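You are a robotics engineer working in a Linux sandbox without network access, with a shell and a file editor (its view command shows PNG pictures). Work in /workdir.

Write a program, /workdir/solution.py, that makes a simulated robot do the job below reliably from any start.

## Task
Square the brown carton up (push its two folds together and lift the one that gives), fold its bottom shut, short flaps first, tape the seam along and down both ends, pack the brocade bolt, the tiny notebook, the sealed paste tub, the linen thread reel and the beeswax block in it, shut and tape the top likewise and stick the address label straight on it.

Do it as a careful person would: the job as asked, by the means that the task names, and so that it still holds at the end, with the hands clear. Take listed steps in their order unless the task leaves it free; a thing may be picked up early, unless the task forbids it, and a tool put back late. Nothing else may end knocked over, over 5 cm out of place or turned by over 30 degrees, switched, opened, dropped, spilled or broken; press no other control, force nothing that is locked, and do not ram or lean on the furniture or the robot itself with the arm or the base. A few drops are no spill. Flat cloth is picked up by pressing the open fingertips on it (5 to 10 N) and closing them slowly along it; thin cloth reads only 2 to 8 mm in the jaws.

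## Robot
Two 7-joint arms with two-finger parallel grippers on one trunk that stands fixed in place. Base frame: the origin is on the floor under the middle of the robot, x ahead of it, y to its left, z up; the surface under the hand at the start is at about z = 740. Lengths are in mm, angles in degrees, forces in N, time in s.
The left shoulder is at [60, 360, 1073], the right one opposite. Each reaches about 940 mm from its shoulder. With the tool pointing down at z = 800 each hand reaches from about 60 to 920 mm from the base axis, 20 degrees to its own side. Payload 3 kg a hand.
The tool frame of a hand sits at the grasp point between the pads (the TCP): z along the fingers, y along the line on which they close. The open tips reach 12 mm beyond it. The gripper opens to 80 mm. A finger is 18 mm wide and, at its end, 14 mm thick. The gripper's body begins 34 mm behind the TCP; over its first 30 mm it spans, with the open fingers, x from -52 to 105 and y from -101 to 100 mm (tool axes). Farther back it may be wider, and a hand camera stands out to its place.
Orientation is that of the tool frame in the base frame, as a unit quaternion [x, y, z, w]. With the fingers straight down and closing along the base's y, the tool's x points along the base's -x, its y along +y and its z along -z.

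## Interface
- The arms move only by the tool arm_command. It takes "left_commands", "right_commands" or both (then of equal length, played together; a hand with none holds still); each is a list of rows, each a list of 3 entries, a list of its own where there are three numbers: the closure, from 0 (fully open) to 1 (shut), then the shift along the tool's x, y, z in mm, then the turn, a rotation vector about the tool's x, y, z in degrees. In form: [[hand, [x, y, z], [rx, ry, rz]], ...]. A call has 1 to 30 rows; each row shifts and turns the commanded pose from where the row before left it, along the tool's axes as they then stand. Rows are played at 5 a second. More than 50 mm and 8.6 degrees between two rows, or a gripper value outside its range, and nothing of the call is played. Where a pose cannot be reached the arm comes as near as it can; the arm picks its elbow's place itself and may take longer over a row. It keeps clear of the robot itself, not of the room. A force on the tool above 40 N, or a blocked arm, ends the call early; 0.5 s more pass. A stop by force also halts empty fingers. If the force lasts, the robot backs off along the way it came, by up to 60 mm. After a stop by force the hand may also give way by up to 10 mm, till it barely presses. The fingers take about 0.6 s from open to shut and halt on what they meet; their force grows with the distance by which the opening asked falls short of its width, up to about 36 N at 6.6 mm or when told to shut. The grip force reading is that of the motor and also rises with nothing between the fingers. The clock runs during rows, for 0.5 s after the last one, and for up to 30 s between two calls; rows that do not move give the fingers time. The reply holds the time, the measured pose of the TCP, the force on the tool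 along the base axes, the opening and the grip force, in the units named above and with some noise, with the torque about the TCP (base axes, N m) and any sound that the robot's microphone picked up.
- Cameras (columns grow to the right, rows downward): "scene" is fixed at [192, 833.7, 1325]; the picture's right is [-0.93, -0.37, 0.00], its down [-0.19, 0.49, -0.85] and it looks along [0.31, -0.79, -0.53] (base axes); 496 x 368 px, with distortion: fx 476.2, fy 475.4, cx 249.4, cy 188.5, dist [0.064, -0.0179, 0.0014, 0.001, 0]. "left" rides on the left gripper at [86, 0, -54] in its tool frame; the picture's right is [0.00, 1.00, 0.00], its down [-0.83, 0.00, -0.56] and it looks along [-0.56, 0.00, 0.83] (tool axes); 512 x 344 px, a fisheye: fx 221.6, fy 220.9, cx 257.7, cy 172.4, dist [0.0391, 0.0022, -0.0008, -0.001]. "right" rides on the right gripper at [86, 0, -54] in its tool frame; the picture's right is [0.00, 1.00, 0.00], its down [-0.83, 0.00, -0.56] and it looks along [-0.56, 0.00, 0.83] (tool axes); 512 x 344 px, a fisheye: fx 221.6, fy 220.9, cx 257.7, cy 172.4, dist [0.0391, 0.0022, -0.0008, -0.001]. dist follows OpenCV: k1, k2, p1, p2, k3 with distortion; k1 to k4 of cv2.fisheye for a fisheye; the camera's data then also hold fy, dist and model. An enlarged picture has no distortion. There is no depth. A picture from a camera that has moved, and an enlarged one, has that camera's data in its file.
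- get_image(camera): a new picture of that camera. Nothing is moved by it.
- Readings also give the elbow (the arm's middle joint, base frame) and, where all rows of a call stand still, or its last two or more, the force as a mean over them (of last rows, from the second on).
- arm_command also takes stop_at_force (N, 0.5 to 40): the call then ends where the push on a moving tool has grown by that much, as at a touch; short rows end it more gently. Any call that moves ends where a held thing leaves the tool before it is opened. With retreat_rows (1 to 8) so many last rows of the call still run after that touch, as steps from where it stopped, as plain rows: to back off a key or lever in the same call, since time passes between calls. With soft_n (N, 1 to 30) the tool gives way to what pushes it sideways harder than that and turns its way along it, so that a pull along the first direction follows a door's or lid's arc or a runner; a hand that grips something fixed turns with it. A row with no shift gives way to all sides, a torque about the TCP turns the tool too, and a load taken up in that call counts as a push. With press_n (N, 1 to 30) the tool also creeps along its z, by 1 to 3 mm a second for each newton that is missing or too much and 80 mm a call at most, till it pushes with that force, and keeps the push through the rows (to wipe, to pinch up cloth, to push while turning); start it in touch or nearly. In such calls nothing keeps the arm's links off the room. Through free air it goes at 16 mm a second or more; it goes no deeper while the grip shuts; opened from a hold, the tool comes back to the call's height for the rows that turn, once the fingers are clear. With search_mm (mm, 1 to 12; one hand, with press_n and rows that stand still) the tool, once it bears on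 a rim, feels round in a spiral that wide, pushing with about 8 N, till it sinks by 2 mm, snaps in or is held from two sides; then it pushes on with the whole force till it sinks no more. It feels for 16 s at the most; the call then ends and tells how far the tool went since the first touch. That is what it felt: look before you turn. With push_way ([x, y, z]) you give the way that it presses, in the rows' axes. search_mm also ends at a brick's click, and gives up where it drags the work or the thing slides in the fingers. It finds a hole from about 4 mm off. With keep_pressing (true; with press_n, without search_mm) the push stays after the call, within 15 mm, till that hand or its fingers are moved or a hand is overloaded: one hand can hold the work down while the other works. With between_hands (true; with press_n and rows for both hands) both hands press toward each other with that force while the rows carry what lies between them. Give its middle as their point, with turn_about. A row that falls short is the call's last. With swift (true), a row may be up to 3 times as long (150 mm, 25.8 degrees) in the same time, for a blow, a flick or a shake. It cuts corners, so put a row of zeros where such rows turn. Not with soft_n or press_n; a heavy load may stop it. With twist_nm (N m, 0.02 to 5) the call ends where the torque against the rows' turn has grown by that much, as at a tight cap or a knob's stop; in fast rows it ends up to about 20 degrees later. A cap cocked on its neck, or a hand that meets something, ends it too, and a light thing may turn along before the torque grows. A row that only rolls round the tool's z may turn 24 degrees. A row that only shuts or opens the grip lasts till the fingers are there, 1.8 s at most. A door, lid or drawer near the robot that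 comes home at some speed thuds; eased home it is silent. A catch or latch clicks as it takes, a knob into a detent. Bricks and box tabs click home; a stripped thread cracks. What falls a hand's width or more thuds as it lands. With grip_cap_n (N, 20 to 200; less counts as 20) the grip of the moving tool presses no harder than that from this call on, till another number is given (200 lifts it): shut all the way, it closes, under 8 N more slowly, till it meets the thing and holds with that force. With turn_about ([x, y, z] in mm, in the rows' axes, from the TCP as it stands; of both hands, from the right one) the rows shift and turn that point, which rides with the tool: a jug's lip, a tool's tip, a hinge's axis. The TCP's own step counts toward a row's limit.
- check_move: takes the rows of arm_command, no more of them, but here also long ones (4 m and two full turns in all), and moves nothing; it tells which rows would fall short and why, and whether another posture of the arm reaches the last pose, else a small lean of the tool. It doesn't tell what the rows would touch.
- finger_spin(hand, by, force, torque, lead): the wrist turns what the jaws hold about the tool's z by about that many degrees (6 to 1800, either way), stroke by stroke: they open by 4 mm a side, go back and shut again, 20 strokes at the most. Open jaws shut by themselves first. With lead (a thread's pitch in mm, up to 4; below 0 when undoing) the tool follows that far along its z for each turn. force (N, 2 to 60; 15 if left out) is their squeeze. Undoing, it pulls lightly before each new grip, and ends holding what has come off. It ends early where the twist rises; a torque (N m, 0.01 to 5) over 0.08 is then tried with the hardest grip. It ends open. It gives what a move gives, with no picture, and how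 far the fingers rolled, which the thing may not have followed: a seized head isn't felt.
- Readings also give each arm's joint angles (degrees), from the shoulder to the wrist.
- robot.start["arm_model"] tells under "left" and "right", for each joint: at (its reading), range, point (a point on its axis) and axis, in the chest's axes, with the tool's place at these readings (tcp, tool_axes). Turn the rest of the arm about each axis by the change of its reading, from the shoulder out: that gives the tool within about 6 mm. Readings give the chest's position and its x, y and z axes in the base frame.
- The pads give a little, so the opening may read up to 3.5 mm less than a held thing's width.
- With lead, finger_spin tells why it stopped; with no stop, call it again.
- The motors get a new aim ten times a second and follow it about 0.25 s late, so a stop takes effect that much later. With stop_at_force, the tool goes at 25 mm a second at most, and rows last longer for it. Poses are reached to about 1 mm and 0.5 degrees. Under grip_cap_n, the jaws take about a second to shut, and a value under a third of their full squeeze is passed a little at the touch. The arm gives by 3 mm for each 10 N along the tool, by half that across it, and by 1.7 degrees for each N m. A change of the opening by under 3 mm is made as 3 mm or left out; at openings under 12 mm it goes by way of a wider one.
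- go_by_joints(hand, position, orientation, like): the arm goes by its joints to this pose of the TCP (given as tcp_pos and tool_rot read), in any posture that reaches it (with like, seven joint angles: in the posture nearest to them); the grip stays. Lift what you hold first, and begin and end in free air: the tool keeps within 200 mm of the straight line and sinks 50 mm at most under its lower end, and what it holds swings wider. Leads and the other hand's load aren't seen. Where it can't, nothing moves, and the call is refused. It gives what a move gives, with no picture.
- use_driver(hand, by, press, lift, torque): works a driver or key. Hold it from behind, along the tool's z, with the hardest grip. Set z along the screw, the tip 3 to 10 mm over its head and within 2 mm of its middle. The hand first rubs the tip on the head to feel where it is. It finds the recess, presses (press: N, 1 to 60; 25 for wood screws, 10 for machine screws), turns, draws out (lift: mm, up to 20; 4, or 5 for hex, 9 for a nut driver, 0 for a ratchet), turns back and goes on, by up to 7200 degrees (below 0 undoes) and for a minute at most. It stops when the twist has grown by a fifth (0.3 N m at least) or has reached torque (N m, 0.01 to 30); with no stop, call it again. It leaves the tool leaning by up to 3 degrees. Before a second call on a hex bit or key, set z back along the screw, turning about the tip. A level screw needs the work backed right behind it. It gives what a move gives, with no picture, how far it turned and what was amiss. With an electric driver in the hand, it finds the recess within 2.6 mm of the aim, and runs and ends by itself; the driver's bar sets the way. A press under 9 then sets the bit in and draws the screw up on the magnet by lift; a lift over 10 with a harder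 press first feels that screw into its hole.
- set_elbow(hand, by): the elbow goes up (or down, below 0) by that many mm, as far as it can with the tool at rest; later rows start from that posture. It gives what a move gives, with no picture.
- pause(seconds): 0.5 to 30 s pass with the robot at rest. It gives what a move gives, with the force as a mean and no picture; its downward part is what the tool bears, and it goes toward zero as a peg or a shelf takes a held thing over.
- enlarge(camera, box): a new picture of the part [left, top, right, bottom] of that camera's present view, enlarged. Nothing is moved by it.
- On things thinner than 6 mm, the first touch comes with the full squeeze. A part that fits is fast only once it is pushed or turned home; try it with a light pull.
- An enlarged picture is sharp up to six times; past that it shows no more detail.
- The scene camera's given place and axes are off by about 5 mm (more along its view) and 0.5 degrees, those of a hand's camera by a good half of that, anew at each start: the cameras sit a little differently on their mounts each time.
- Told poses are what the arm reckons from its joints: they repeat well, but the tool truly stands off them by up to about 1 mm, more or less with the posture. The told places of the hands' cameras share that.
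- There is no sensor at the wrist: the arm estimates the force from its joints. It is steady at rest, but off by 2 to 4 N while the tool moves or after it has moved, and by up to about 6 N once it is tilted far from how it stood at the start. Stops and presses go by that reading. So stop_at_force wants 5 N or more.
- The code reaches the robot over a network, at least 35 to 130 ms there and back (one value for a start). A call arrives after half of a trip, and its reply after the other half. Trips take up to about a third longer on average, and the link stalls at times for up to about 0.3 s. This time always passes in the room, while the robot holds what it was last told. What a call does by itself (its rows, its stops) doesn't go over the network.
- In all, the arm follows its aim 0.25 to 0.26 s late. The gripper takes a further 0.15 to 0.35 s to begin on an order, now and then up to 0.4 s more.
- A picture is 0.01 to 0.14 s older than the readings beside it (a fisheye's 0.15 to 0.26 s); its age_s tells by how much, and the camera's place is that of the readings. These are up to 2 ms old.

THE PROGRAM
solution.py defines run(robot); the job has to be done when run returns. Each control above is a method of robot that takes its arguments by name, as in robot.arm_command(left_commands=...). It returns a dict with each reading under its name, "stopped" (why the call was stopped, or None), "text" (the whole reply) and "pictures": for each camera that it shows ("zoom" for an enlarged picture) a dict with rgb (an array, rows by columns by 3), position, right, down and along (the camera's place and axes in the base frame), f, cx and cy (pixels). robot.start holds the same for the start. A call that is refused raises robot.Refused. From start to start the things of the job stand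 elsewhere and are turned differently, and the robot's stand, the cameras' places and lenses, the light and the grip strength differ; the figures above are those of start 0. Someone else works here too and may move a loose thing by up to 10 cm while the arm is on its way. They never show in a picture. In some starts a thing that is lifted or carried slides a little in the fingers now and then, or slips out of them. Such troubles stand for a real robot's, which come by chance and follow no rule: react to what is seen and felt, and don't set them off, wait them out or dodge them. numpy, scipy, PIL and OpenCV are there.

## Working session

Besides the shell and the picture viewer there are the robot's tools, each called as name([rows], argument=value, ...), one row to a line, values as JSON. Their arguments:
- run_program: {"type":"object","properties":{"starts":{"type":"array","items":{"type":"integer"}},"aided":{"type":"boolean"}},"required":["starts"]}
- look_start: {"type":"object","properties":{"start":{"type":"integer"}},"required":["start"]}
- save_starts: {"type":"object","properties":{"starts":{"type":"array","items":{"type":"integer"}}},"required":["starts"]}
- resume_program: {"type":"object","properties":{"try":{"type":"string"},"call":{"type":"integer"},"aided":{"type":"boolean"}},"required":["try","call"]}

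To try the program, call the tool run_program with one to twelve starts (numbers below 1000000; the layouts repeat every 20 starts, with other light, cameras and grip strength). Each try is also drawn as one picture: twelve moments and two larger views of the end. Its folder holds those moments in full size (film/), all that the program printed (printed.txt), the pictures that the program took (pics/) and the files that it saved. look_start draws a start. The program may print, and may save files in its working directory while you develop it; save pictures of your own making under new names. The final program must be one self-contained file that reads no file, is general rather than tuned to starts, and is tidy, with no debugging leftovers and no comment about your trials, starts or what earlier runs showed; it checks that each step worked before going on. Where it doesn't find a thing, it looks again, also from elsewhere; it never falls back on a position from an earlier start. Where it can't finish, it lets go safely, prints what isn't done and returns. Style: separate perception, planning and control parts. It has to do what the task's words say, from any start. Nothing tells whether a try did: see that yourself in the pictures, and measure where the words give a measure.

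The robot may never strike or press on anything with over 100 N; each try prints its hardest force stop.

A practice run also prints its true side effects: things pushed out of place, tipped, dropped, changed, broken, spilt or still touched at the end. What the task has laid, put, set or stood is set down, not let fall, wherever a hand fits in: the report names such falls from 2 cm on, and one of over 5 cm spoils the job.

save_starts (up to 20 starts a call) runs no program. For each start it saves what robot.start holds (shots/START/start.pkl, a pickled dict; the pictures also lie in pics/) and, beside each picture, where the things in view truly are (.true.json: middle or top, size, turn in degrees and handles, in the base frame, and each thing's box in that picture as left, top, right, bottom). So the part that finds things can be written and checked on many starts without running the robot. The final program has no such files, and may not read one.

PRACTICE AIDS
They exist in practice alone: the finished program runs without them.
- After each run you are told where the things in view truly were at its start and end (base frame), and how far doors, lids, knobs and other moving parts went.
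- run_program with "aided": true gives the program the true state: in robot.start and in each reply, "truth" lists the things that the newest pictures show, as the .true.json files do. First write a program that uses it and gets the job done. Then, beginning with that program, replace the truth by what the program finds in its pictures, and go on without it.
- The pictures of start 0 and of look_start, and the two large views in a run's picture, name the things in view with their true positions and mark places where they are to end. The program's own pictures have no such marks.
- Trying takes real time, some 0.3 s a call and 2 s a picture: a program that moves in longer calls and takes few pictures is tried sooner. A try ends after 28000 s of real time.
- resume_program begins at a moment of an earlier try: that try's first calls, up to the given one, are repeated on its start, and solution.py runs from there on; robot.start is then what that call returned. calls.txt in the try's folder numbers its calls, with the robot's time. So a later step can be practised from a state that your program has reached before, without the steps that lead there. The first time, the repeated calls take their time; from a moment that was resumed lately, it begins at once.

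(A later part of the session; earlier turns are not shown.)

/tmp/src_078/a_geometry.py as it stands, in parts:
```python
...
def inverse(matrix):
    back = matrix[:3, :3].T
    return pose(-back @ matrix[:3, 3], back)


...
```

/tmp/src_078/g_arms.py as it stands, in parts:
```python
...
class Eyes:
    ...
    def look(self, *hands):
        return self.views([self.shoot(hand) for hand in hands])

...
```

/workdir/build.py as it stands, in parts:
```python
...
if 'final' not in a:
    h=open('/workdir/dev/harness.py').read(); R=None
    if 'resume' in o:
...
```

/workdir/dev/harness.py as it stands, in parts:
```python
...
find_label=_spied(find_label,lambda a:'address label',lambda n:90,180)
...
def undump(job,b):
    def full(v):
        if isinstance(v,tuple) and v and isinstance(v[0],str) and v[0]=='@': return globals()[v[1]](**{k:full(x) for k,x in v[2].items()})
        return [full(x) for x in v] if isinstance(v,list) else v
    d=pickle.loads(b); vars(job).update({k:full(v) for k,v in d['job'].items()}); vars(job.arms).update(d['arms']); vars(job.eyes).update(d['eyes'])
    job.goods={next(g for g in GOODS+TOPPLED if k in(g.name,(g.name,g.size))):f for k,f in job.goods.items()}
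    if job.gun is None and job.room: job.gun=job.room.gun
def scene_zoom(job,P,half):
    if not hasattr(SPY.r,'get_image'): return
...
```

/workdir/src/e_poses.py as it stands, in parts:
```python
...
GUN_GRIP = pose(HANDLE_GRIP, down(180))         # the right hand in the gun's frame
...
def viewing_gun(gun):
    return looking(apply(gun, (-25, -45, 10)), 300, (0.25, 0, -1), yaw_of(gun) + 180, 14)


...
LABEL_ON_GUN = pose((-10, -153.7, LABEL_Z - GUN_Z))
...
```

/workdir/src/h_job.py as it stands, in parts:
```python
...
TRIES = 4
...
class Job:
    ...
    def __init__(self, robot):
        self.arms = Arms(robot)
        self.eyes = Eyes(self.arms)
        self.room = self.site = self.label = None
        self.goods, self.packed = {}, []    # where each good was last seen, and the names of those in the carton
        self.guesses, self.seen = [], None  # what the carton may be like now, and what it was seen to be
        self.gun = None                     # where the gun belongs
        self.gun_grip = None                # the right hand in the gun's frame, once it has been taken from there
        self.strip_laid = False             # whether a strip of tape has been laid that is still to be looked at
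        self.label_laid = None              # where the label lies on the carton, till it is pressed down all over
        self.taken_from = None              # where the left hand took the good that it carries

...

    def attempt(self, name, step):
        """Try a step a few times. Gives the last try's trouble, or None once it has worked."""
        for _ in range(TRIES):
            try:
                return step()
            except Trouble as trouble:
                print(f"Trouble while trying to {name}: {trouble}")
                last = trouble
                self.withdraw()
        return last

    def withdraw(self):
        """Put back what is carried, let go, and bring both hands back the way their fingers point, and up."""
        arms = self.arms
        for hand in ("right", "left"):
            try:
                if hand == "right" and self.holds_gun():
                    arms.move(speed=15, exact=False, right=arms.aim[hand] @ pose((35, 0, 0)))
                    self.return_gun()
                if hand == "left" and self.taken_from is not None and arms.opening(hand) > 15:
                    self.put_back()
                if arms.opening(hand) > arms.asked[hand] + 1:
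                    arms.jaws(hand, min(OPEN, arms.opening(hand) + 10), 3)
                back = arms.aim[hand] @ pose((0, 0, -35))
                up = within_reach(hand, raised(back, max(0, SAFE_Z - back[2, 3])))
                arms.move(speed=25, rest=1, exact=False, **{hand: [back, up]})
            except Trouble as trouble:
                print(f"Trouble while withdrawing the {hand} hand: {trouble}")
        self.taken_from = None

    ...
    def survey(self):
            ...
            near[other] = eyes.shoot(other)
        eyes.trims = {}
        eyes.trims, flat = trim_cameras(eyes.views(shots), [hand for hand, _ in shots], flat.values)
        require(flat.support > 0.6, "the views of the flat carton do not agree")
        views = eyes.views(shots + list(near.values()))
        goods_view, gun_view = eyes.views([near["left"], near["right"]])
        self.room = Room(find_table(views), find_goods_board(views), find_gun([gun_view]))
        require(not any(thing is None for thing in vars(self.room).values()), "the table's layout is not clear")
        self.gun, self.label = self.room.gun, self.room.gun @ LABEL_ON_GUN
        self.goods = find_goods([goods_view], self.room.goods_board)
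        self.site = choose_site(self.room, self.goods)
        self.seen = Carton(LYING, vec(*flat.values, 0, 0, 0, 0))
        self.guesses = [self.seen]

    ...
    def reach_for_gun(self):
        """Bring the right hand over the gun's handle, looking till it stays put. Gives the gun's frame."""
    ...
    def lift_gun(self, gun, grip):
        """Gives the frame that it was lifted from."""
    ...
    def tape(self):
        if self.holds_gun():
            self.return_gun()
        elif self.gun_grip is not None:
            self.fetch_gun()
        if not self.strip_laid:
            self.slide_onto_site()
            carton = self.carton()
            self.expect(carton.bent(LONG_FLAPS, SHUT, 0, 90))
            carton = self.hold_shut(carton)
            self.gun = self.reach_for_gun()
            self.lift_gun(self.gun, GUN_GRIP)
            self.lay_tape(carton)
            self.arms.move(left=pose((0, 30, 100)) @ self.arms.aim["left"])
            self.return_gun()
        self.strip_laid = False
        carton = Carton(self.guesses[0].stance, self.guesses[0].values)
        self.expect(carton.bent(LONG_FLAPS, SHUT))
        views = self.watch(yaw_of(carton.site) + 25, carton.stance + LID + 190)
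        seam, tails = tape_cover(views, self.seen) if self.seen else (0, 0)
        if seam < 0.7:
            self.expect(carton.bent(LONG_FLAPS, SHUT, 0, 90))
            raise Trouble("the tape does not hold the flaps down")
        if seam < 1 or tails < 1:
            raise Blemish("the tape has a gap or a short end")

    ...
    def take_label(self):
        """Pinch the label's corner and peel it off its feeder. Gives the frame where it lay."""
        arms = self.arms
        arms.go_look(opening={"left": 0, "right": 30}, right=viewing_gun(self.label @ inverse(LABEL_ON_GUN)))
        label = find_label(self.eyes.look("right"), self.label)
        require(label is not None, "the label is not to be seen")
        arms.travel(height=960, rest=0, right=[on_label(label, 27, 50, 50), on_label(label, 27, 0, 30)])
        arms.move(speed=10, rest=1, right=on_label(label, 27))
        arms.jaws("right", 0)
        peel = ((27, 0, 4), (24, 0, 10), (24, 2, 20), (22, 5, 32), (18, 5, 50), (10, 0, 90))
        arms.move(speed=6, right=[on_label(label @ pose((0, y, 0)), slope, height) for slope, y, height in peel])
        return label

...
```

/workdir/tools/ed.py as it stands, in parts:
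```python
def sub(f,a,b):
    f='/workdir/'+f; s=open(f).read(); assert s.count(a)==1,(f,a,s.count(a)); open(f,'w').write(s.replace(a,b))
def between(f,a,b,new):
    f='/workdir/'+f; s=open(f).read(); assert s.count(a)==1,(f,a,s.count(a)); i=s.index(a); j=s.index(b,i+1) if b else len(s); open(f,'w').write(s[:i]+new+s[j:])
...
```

```bash
cd /workdir; cat > /tmp/e.py <<'E'
exec(open('tools/ed.py').read())
sub(H,'''        self.gun = None                     # where the gun belongs
        self.gun_grip = None                # the right hand in the gun's frame, once it has been taken from there
''','''        self.gun_grip = None                # the right hand in the gun's frame, while that is out of its place
''')
sub(H,'''        self.room = self.site = self.label = None
''','''        self.room = self.site = None
''')
sub(H,'''        self.gun, self.label = self.room.gun, self.room.gun @ LABEL_ON_GUN
''','')
sub(H,'''            self.gun = self.reach_for_gun()
            self.lift_gun(self.gun, GUN_GRIP)
''','''            self.lift_gun(self.reach_for_gun(), GUN_GRIP)
''')
sub(H,'viewing_gun(self.label @ inverse(LABEL_ON_GUN))','viewing_gun(self.room.gun)')
sub(H,'find_label(self.eyes.look("right"), self.label)','find_label(self.eyes.look("right"), self.room.gun @ LABEL_ON_GUN)')
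import re
s=open(H).read(); s=re.sub(r'self\.gun\b','self.room.gun',s); open(H,'w').write(s)
between(H,'    def attempt','    def withdraw','''    def attempt(self, name, step):
        """Try a step a few times. Gives None once it has worked, else the trouble of its best try."""
        troubles = []
        for _ in range(TRIES):
            try:
                return step()
            except Trouble as trouble:
                print(f"Trouble while trying to {name}: {trouble}")
                troubles.append(trouble)
                self.withdraw()
        return max(troubles, key=lambda trouble: isinstance(trouble, Blemish))

''')
sub('dev/harness.py','''    if job.gun is None and job.room: job.gun=job.room.gun
''','')
E
python3 /tmp/e.py; grep -n "room.gun" src/h_job.py; grep -n "job\.gun\b\|job.label\|s\.gun\b" dev/harness.py; python3 tools/lint.py; python3 tools/dry20.py 5 9; ./build.py nocheat
```

```text
341:                on_board = GUN_BOARD(*apply(inverse(self.room.gun) @ gun, (35, 9, 0))[:2]) < 0
347:        gun = self.room.gun
371:        clear = off_feeder(gun, self.room.gun)
380:        site, gun = self.carton().site, self.look_for_gun(self.room.gun)
383:            if np.all(gap(gun, self.room.gun) < vec(20, 10)):
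392:                self.arms.move(turn=6, exact=False, right=swinging_gun(self.lift_gun(gun, grip), self.room.gun, grip))
409:        arms, rest = self.arms, off_feeder(self.room.gun, self.room.gun)
417:        self.shift_gun(rest, self.room.gun, grip)
609:        arms.go_look(opening={"left": 0, "right": 30}, right=viewing_gun(self.room.gun))
610:        label = find_label(self.eyes.look("right"), self.room.gun @ LABEL_ON_GUN)
once: []
undefined: {'refusal'}
long: [] 3 blanks: [] lines 2348
5 (front 400 site 532 87): 
9 (front 502 site 602 48): [7 hull -3 l 664 146 817] 
```

run_program(starts=[309,329,349,325], aided=true)

```text
start 309: the program ran to its end; ended at 841 s after 341 calls; force stops 0; side effects: brocade bolt was let fall 4 cm into its place; picture: runs/081_start309/film.png
truly, at the start (base frame, mm): brown carton middle [670.0, 23.0, 742.0], turned -83.0 degrees; brocade bolt middle [714.0, 277.0, 758.0], turned 146.0 degrees; brown carton inside top [626.0, 18.0, 818.0], turned -83.0 degrees; tiny notebook middle [610.0, 297.0, 755.0], turned 140.0 degrees; sealed paste tub middle [672.0, 382.0, 765.0], turned 144.0 degrees; linen thread reel middle [729.0, 470.0, 765.0], turned 144.0 degrees; beeswax block middle [791.0, 394.0, 756.0], turned 152.0 degrees; address label middle [748.0, -477.0, 821.0], turned -93.0 degrees; brown carton right bottom flap middle [609.0, -171.0, 744.0], turned to -0.0 degrees (shut 90.0, open 0.0); brown carton back bottom flap middle [601.0, -137.0, 751.0], turned to 0.0 degrees (shut 90.0, open 0.0); brown carton right wall middle [693.0, -161.0, 744.0], turned to 2.0 degrees (shut 90.0, open 0.0); brown carton back wall middle [689.0, -126.0, 751.0], turned to 178.0 degrees (shut 90.0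, open 0.0); red tape gun middle [767.0, -324.0, 775.0], turned -3.0 degrees; brown carton right top flap middle [778.0, -150.0, 744.0], turned to -0.0 degrees (shut 90.0, open 0.0); brown carton back top flap middle [777.0, -115.0, 751.0], turned to 0.0 degrees (shut 90.0, open 0.0); goods board middle [715.0, 356.0, 743.0], turned 144.0 degrees
truly, at the end (base frame, mm): brown carton middle [587.0, -31.0, 792.0], turned 169.0 degrees; address label middle [592.0, 6.0, 845.0], turned -102.0 degrees; brown carton front top flap middle [594.0, 6.0, 843.0], turned to 90.4 degrees (shut 90.0, open 0.0); brown carton back top flap middle [602.0, 83.0, 843.0], turned to 90.3 degrees (shut 90.0, open 0.0); brown carton right top flap middle [526.0, 60.0, 839.0], turned to 90.8 degrees (shut 90.0, open 0.0); brown carton left top flap middle [671.0, 30.0, 836.0], turned to 95.5 degrees (shut 90.0, open 0.0); brown carton back wall middle [609.0, 121.0, 792.0], turned to 92.5 degrees (shut 90.0, open 0.0); brown carton right wall middle [488.0, 66.0, 792.0], turned to 87.5 degrees (shut 90.0, open 0.0); brown carton left wall middle [708.0, 24.0, 792.0], turned to 87.5 degrees (shut 90.0, open 0.0); brown carton front bottom flap middle [594.0, 6.0, 742.0], turned to 90.0 degrees (shut 90.0, open 0.0); brown carton back bottom flap middle [602.0, 83.0, 742.0], turned to 90.0 degrees (shut 90.0, open 0.0); goods board middle [715.0, 359.0, 743.0], turned 144.0 degrees
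truly, parts that move: brown carton right bottom flap turns from 90 (shut) to 0 (open) degrees: -0 at the start, -0 to 163.7 on the way, 90 at the end; brown carton back bottom flap turns from 90 (shut) to 0 (open) degrees: 0 at the start, 0 to 90.5 on the way, 90 at the end; brown carton right wall turns from 90 (shut) to 0 (open) degrees: 2 at the start, 2 to 131.2 on the way, 87.5 at the end; brown carton back wall turns from 90 (shut) to 0 (open) degrees: 178 at the start, 48.8 to 178 on the way, 92.5 at the end; brown carton right top flap turns from 90 (shut) to 0 (open) degrees: -0 at the start, -0 to 152 on the way, 90.8 at the end; brown carton back top flap turns from 90 (shut) to 0 (open) degrees: 0 at the start, -149.2 to 90.4 on the way, 90.3 at the end; brown carton left wall turns from 90 (shut) to 0 (open) degrees: 2 at the start, 2 to 96.7 on the way, 87.5 at the end; brown carton front bottom flap turns from 90 (shut) to 0 (open) degrees: 0 at the start, -0.2 to 90.5 on the way, 90 at the end
  #90 carton off [  0   0   0  -1 -18   5   1  12] 0.65
Trouble while trying to pack the brocade bolt: stopped in row 7 (left hand): the held thing left the tool; the commanded pose is now the measured one
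   (call 177)
  #182 beeswax block off None
  #182 brocade bolt off [  3  -2 -11  -4]
  #184 brocade bolt off [ -2   1 -11   2]
  #184 follow brocade bolt [ -2.4   1.1 -11. ]
Trouble while trying to pack the linen thread reel: stopped in row 16 (left hand): the held thing left the tool; the commanded pose is now the measured one
   (call 218)
  #275 handle [-0.   1.4  0.9  0.  -2.4 -0.2]
  #323 label slip [ 1.6 -0.6 -1.8]
all steps done
clock 839 real 964

start 329: the program ran to its end; ended at 732 s after 301 calls; force stops 0; side effects: brocade bolt was let fall 3 cm into its place; picture: runs/081_start329/film.png
truly, at the start (base frame, mm): brown carton middle [670.0, 23.0, 742.0], turned -83.0 degrees; brocade bolt middle [714.0, 277.0, 758.0], turned 146.0 degrees; brown carton inside top [626.0, 18.0, 818.0], turned -83.0 degrees; tiny notebook middle [610.0, 297.0, 755.0], turned 140.0 degrees; sealed paste tub middle [672.0, 382.0, 765.0], turned 144.0 degrees; linen thread reel middle [729.0, 470.0, 765.0], turned 144.0 degrees; beeswax block middle [791.0, 394.0, 756.0], turned 152.0 degrees; address label middle [748.0, -477.0, 821.0], turned -93.0 degrees; brown carton back bottom flap middle [601.0, -137.0, 751.0], turned to 0.0 degrees (shut 90.0, open 0.0); brown carton right bottom flap middle [609.0, -171.0, 744.0], turned to -0.0 degrees (shut 90.0, open 0.0); brown carton back wall middle [689.0, -126.0, 751.0], turned to 178.0 degrees (shut 90.0, open 0.0); brown carton right wall middle [693.0, -161.0, 744.0], turned to 2.0 degrees (shut 90.0, open 0.0); brown carton back top flap middle [777.0, -115.0, 751.0], turned to 0.0 degrees (shut 90.0, open 0.0); brown carton front bottom flap middle [582.0, 12.0, 742.0], turned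 to 0.0 degrees (shut 90.0, open 0.0); brown carton right top flap middle [778.0, -150.0, 744.0], turned to -0.0 degrees (shut 90.0, open 0.0); goods board middle [715.0, 356.0, 743.0], turned 144.0 degrees
truly, at the end (base frame, mm): brown carton middle [591.0, -15.0, 792.0], turned 170.0 degrees; address label middle [594.0, 24.0, 845.0], turned -102.0 degrees; brown carton front top flap middle [597.0, 23.0, 843.0], turned to 90.4 degrees (shut 90.0, open 0.0); brown carton back top flap middle [605.0, 100.0, 843.0], turned to 90.3 degrees (shut 90.0, open 0.0); brown carton right top flap middle [529.0, 76.0, 838.0], turned to 91.0 degrees (shut 90.0, open 0.0); brown carton left top flap middle [673.0, 47.0, 835.0], turned to 95.8 degrees (shut 90.0, open 0.0); brown carton back wall middle [611.0, 137.0, 792.0], turned to 92.5 degrees (shut 90.0, open 0.0); brown carton right wall middle [491.0, 81.0, 792.0], turned to 87.5 degrees (shut 90.0, open 0.0); brown carton left wall middle [711.0, 42.0, 792.0], turned to 87.5 degrees (shut 90.0, open 0.0); brown carton front bottom flap middle [597.0, 23.0, 742.0], turned to 90.0 degrees (shut 90.0, open 0.0); brown carton back bottom flap middle [605.0, 100.0, 742.0], turned to 90.0 degrees (shut 90.0, open 0.0); goods board middle [715.0, 356.0, 743.0], turned 144.0 degrees
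truly, parts that move: brown carton back bottom flap turns from 90 (shut) to 0 (open) degrees: 0 at the start, -1.4 to 90.5 on the way, 90 at the end; brown carton right bottom flap turns from 90 (shut) to 0 (open) degrees: -0 at the start, -0 to 164.2 on the way, 90 at the end; brown carton back wall turns from 90 (shut) to 0 (open) degrees: 178 at the start, 48 to 178 on the way, 92.5 at the end; brown carton right wall turns from 90 (shut) to 0 (open) degrees: 2 at the start, 2 to 132 on the way, 87.5 at the end; brown carton back top flap turns from 90 (shut) to 0 (open) degrees: 0 at the start, -150.9 to 90.4 on the way, 90.3 at the end; brown carton front bottom flap turns from 90 (shut) to 0 (open) degrees: 0 at the start, -1.5 to 90.5 on the way, 90 at the end; brown carton right top flap turns from 90 (shut) to 0 (open) degrees: -0 at the start, -0 to 152 on the way, 91 at the end; brown carton left wall turns from 90 (shut) to 0 (open) degrees: 2 at the start, 2 to 97.7 on the way, 87.5 at the end
  #77 carton off [  0   0   0   0 -19   6 -15   9] 0.62
  #83 carton off [ 0 -1  0  0  0  6  0 13] 0.93
  #283 label slip [ 0.6 -0.5 -2.2]
all steps done
clock 730 real 865

start 349: the program ran to its end; ended at 798 s after 330 calls; force stops 0; side effects: brocade bolt was let fall 2 cm into its place; picture: runs/081_start349/film.png
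truly, at the start (base frame, mm): brown carton middle [670.0, 23.0, 742.0], turned -83.0 degrees; brocade bolt middle [714.0, 277.0, 758.0], turned 146.0 degrees; brown carton inside top [626.0, 17.0, 818.0], turned -83.0 degrees; tiny notebook middle [610.0, 296.0, 755.0], turned 140.0 degrees; sealed paste tub middle [672.0, 381.0, 765.0], turned 144.0 degrees; linen thread reel middle [729.0, 469.0, 765.0], turned 144.0 degrees; beeswax block middle [792.0, 394.0, 756.0], turned 152.0 degrees; address label middle [748.0, -477.0, 821.0], turned -93.0 degrees; brown carton back bottom flap middle [601.0, -137.0, 751.0], turned to 0.0 degrees (shut 90.0, open 0.0); brown carton right bottom flap middle [609.0, -171.0, 744.0], turned to -0.0 degrees (shut 90.0, open 0.0); brown carton back wall middle [689.0, -126.0, 751.0], turned to 178.0 degrees (shut 90.0, open 0.0); brown carton right wall middle [693.0, -161.0, 744.0], turned to 2.0 degrees (shut 90.0, open 0.0); brown carton front bottom flap middle [582.0, 12.0, 742.0], turned to 0.0 degrees (shut 90.0, open 0.0); brown carton left bottom flap middle [582.0, 47.0, 748.0], turned to 0.0 degrees (shut 90.0, open 0.0); brown carton left wall middle [666.0, 58.0, 748.0], turned to 2.0 degrees (shut 90.0, open 0.0); brown carton back top flap middle [777.0, -115.0, 751.0], turned to 0.0 degrees (shut 90.0, open 0.0)
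truly, at the end (base frame, mm): brown carton middle [588.0, -31.0, 792.0], turned 170.0 degrees; address label middle [590.0, 8.0, 845.0], turned -99.0 degrees; brown carton back top flap middle [601.0, 84.0, 843.0], turned to 90.3 degrees (shut 90.0, open 0.0); brown carton front top flap middle [594.0, 7.0, 843.0], turned to 90.5 degrees (shut 90.0, open 0.0); brown carton right top flap middle [525.0, 59.0, 838.0], turned to 91.3 degrees (shut 90.0, open 0.0); brown carton left top flap middle [670.0, 32.0, 835.0], turned to 96.6 degrees (shut 90.0, open 0.0); brown carton back wall middle [607.0, 122.0, 792.0], turned to 92.5 degrees (shut 90.0, open 0.0); brown carton left wall middle [708.0, 27.0, 792.0], turned to 87.5 degrees (shut 90.0, open 0.0); brown carton right wall middle [487.0, 64.0, 792.0], turned to 87.5 degrees (shut 90.0, open 0.0); brown carton back bottom flap middle [601.0, 84.0, 742.0], turned to 90.0 degrees (shut 90.0, open 0.0); brown carton front bottom flap middle [594.0, 7.0, 742.0], turned to 90.0 degrees (shut 90.0, open 0.0); goods board middle [715.0, 362.0, 743.0], turned 144.0 degrees
truly, parts that move: brown carton back bottom flap turns from 90 (shut) to 0 (open) degrees: 0 at the start, 0 to 90.5 on the way, 90 at the end; brown carton right bottom flap turns from 90 (shut) to 0 (open) degrees: -0 at the start, -0 to 165.2 on the way, 90 at the end; brown carton back wall turns from 90 (shut) to 0 (open) degrees: 178 at the start, 48.4 to 178 on the way, 92.5 at the end; brown carton right wall turns from 90 (shut) to 0 (open) degrees: 2 at the start, 2 to 131.6 on the way, 87.5 at the end; brown carton front bottom flap turns from 90 (shut) to 0 (open) degrees: 0 at the start, -0.3 to 90.5 on the way, 90 at the end; brown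 carton left bottom flap turns from 90 (shut) to 0 (open) degrees: 0 at the start, 0 to 147.9 on the way, 89.7 at the end; brown carton left wall turns from 90 (shut) to 0 (open) degrees: 2 at the start, 2 to 131.6 on the way, 87.5 at the end; brown carton back top flap turns from 90 (shut) to 0 (open) degrees: 0 at the start, -150.5 to 90.4 on the way, 90.3 at the end
Trouble while trying to square the carton up: the left and right hand fell short
   (call 21)
  #106 carton off [  0   0   0  -1 -21   6  21   5] 0.63
  #312 label slip [ 2.3 -0.5 -2.7]
all steps done
clock 797 real 936

start 325: the program ran to its end; ended at 846 s after 351 calls; force stops 0; side effects: brocade bolt was let fall 2 cm into its place; picture: runs/081_start325/film.png
truly, at the start (base frame, mm): brown carton middle [608.0, 148.0, 742.0], turned -60.0 degrees; brocade bolt middle [766.0, 500.0, 758.0], turned -74.0 degrees; brown carton inside top [569.0, 126.0, 818.0], turned -60.0 degrees; tiny notebook middle [833.0, 419.0, 755.0], turned -80.0 degrees; sealed paste tub middle [731.0, 394.0, 765.0], turned -76.0 degrees; linen thread reel middle [630.0, 364.0, 765.0], turned -76.0 degrees; beeswax block middle [632.0, 462.0, 756.0], turned -68.0 degrees; address label middle [648.0, -397.0, 821.0], turned -78.0 degrees; brown carton back wall middle [683.0, 18.0, 751.0], turned to 178.0 degrees (shut 90.0, open 0.0); brown carton right wall middle [701.0, -12.0, 744.0], turned to 2.0 degrees (shut 90.0, open 0.0); brown carton back bottom flap middle [606.0, -26.0, 751.0], turned to 0.0 degrees (shut 90.0, open 0.0); brown carton right bottom flap middle [627.0, -55.0, 744.0], turned to -0.0 degrees (shut 90.0, open 0.0); brown carton back top flap middle [760.0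, 63.0, 751.0], turned to 0.0 degrees (shut 90.0, open 0.0); brown carton right top flap middle [774.0, 30.0, 744.0], turned to -0.0 degrees (shut 90.0, open 0.0); brown carton front bottom flap middle [531.0, 104.0, 742.0], turned to 0.0 degrees (shut 90.0, open 0.0); red tape gun middle [625.0, -245.0, 775.0], turned 12.0 degrees
truly, at the end (base frame, mm): brown carton middle [535.0, 16.0, 792.0], turned 180.0 degrees; address label middle [533.0, 54.0, 845.0], turned -91.0 degrees; brown carton back top flap middle [529.0, 131.0, 843.0], turned to 90.3 degrees (shut 90.0, open 0.0); brown carton front top flap middle [535.0, 54.0, 843.0], turned to 90.4 degrees (shut 90.0, open 0.0); brown carton right top flap middle [459.0, 95.0, 838.0], turned to 92.4 degrees (shut 90.0, open 0.0); brown carton left top flap middle [606.0, 91.0, 836.0], turned to 94.8 degrees (shut 90.0, open 0.0); brown carton back wall middle [530.0, 170.0, 792.0], turned to 92.5 degrees (shut 90.0, open 0.0); brown carton left wall middle [644.0, 92.0, 792.0], turned to 87.5 degrees (shut 90.0, open 0.0); brown carton right wall middle [420.0, 94.0, 792.0], turned to 87.5 degrees (shut 90.0, open 0.0); brown carton front bottom flap middle [535.0, 54.0, 742.0], turned to 90.0 degrees (shut 90.0, open 0.0)
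truly, parts that move: brown carton back wall turns from 90 (shut) to 0 (open) degrees: 178 at the start, 48.3 to 178 on the way, 92.5 at the end; brown carton right wall turns from 90 (shut) to 0 (open) degrees: 2 at the start, 2 to 131.7 on the way, 87.5 at the end; brown carton back bottom flap turns from 90 (shut) to 0 (open) degrees: 0 at the start, 0 to 90.4 on the way, 90 at the end; brown carton right bottom flap turns from 90 (shut) to 0 (open) degrees: -0 at the start, -0 to 160.4 on the way, 90 at the end; brown carton back top flap turns from 90 (shut) to 0 (open) degrees: 0 at the start, -150.6 to 90.4 on the way, 90.3 at the end; brown carton right top flap turns from 90 (shut) to 0 (open) degrees: -0 at the start, -0 to 155.6 on the way, 92.4 at the end; brown carton front bottom flap turns from 90 (shut) to 0 (open) degrees: 0 at the start, 0 to 90.3 on the way, 90 at the end; brown carton left wall turns from 90 (shut) to 0 (open) degrees: 2 at the start, 2 to 97.5 on the way, 87.5 at the end
  #77 carton off [ 0  0  0  0  1  9  1 12] 0.95
Trouble while trying to tape its bottom: stopped in row 11 (right hand): the held thing left the tool; the commanded pose is now the measured one
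   (call 94)
  #333 label slip [ 1.9 -0.6 -1.8]
all steps done
clock 845 real 995
```

```bash
cd /workdir; ls; ls runs | tail -30; wc -l src/*
```

```text
__pycache__
build.py
dev
mk.sh
pics
runs
shots
solution.py
src
start0
tools
072_start204
073_start204
074_start204
075_start204
076_start204
077_start204
078_start232
078_start237
078_start238
078_start239
078_start240
078_start242
078_start246
078_start256
079_start301
079_start303
079_start305
079_start307
079_start309
079_start310
079_start311
079_start313
079_start314
079_start315
080_start309
080_start329
081_start309
081_start325
081_start329
081_start349
   141 src/a_geometry.py
   353 src/b_fitting.py
   296 src/c_things.py
   136 src/d_carton.py
   359 src/e_poses.py
   201 src/f_site.py
   198 src/g_arms.py
   663 src/h_job.py
  2347 total
```

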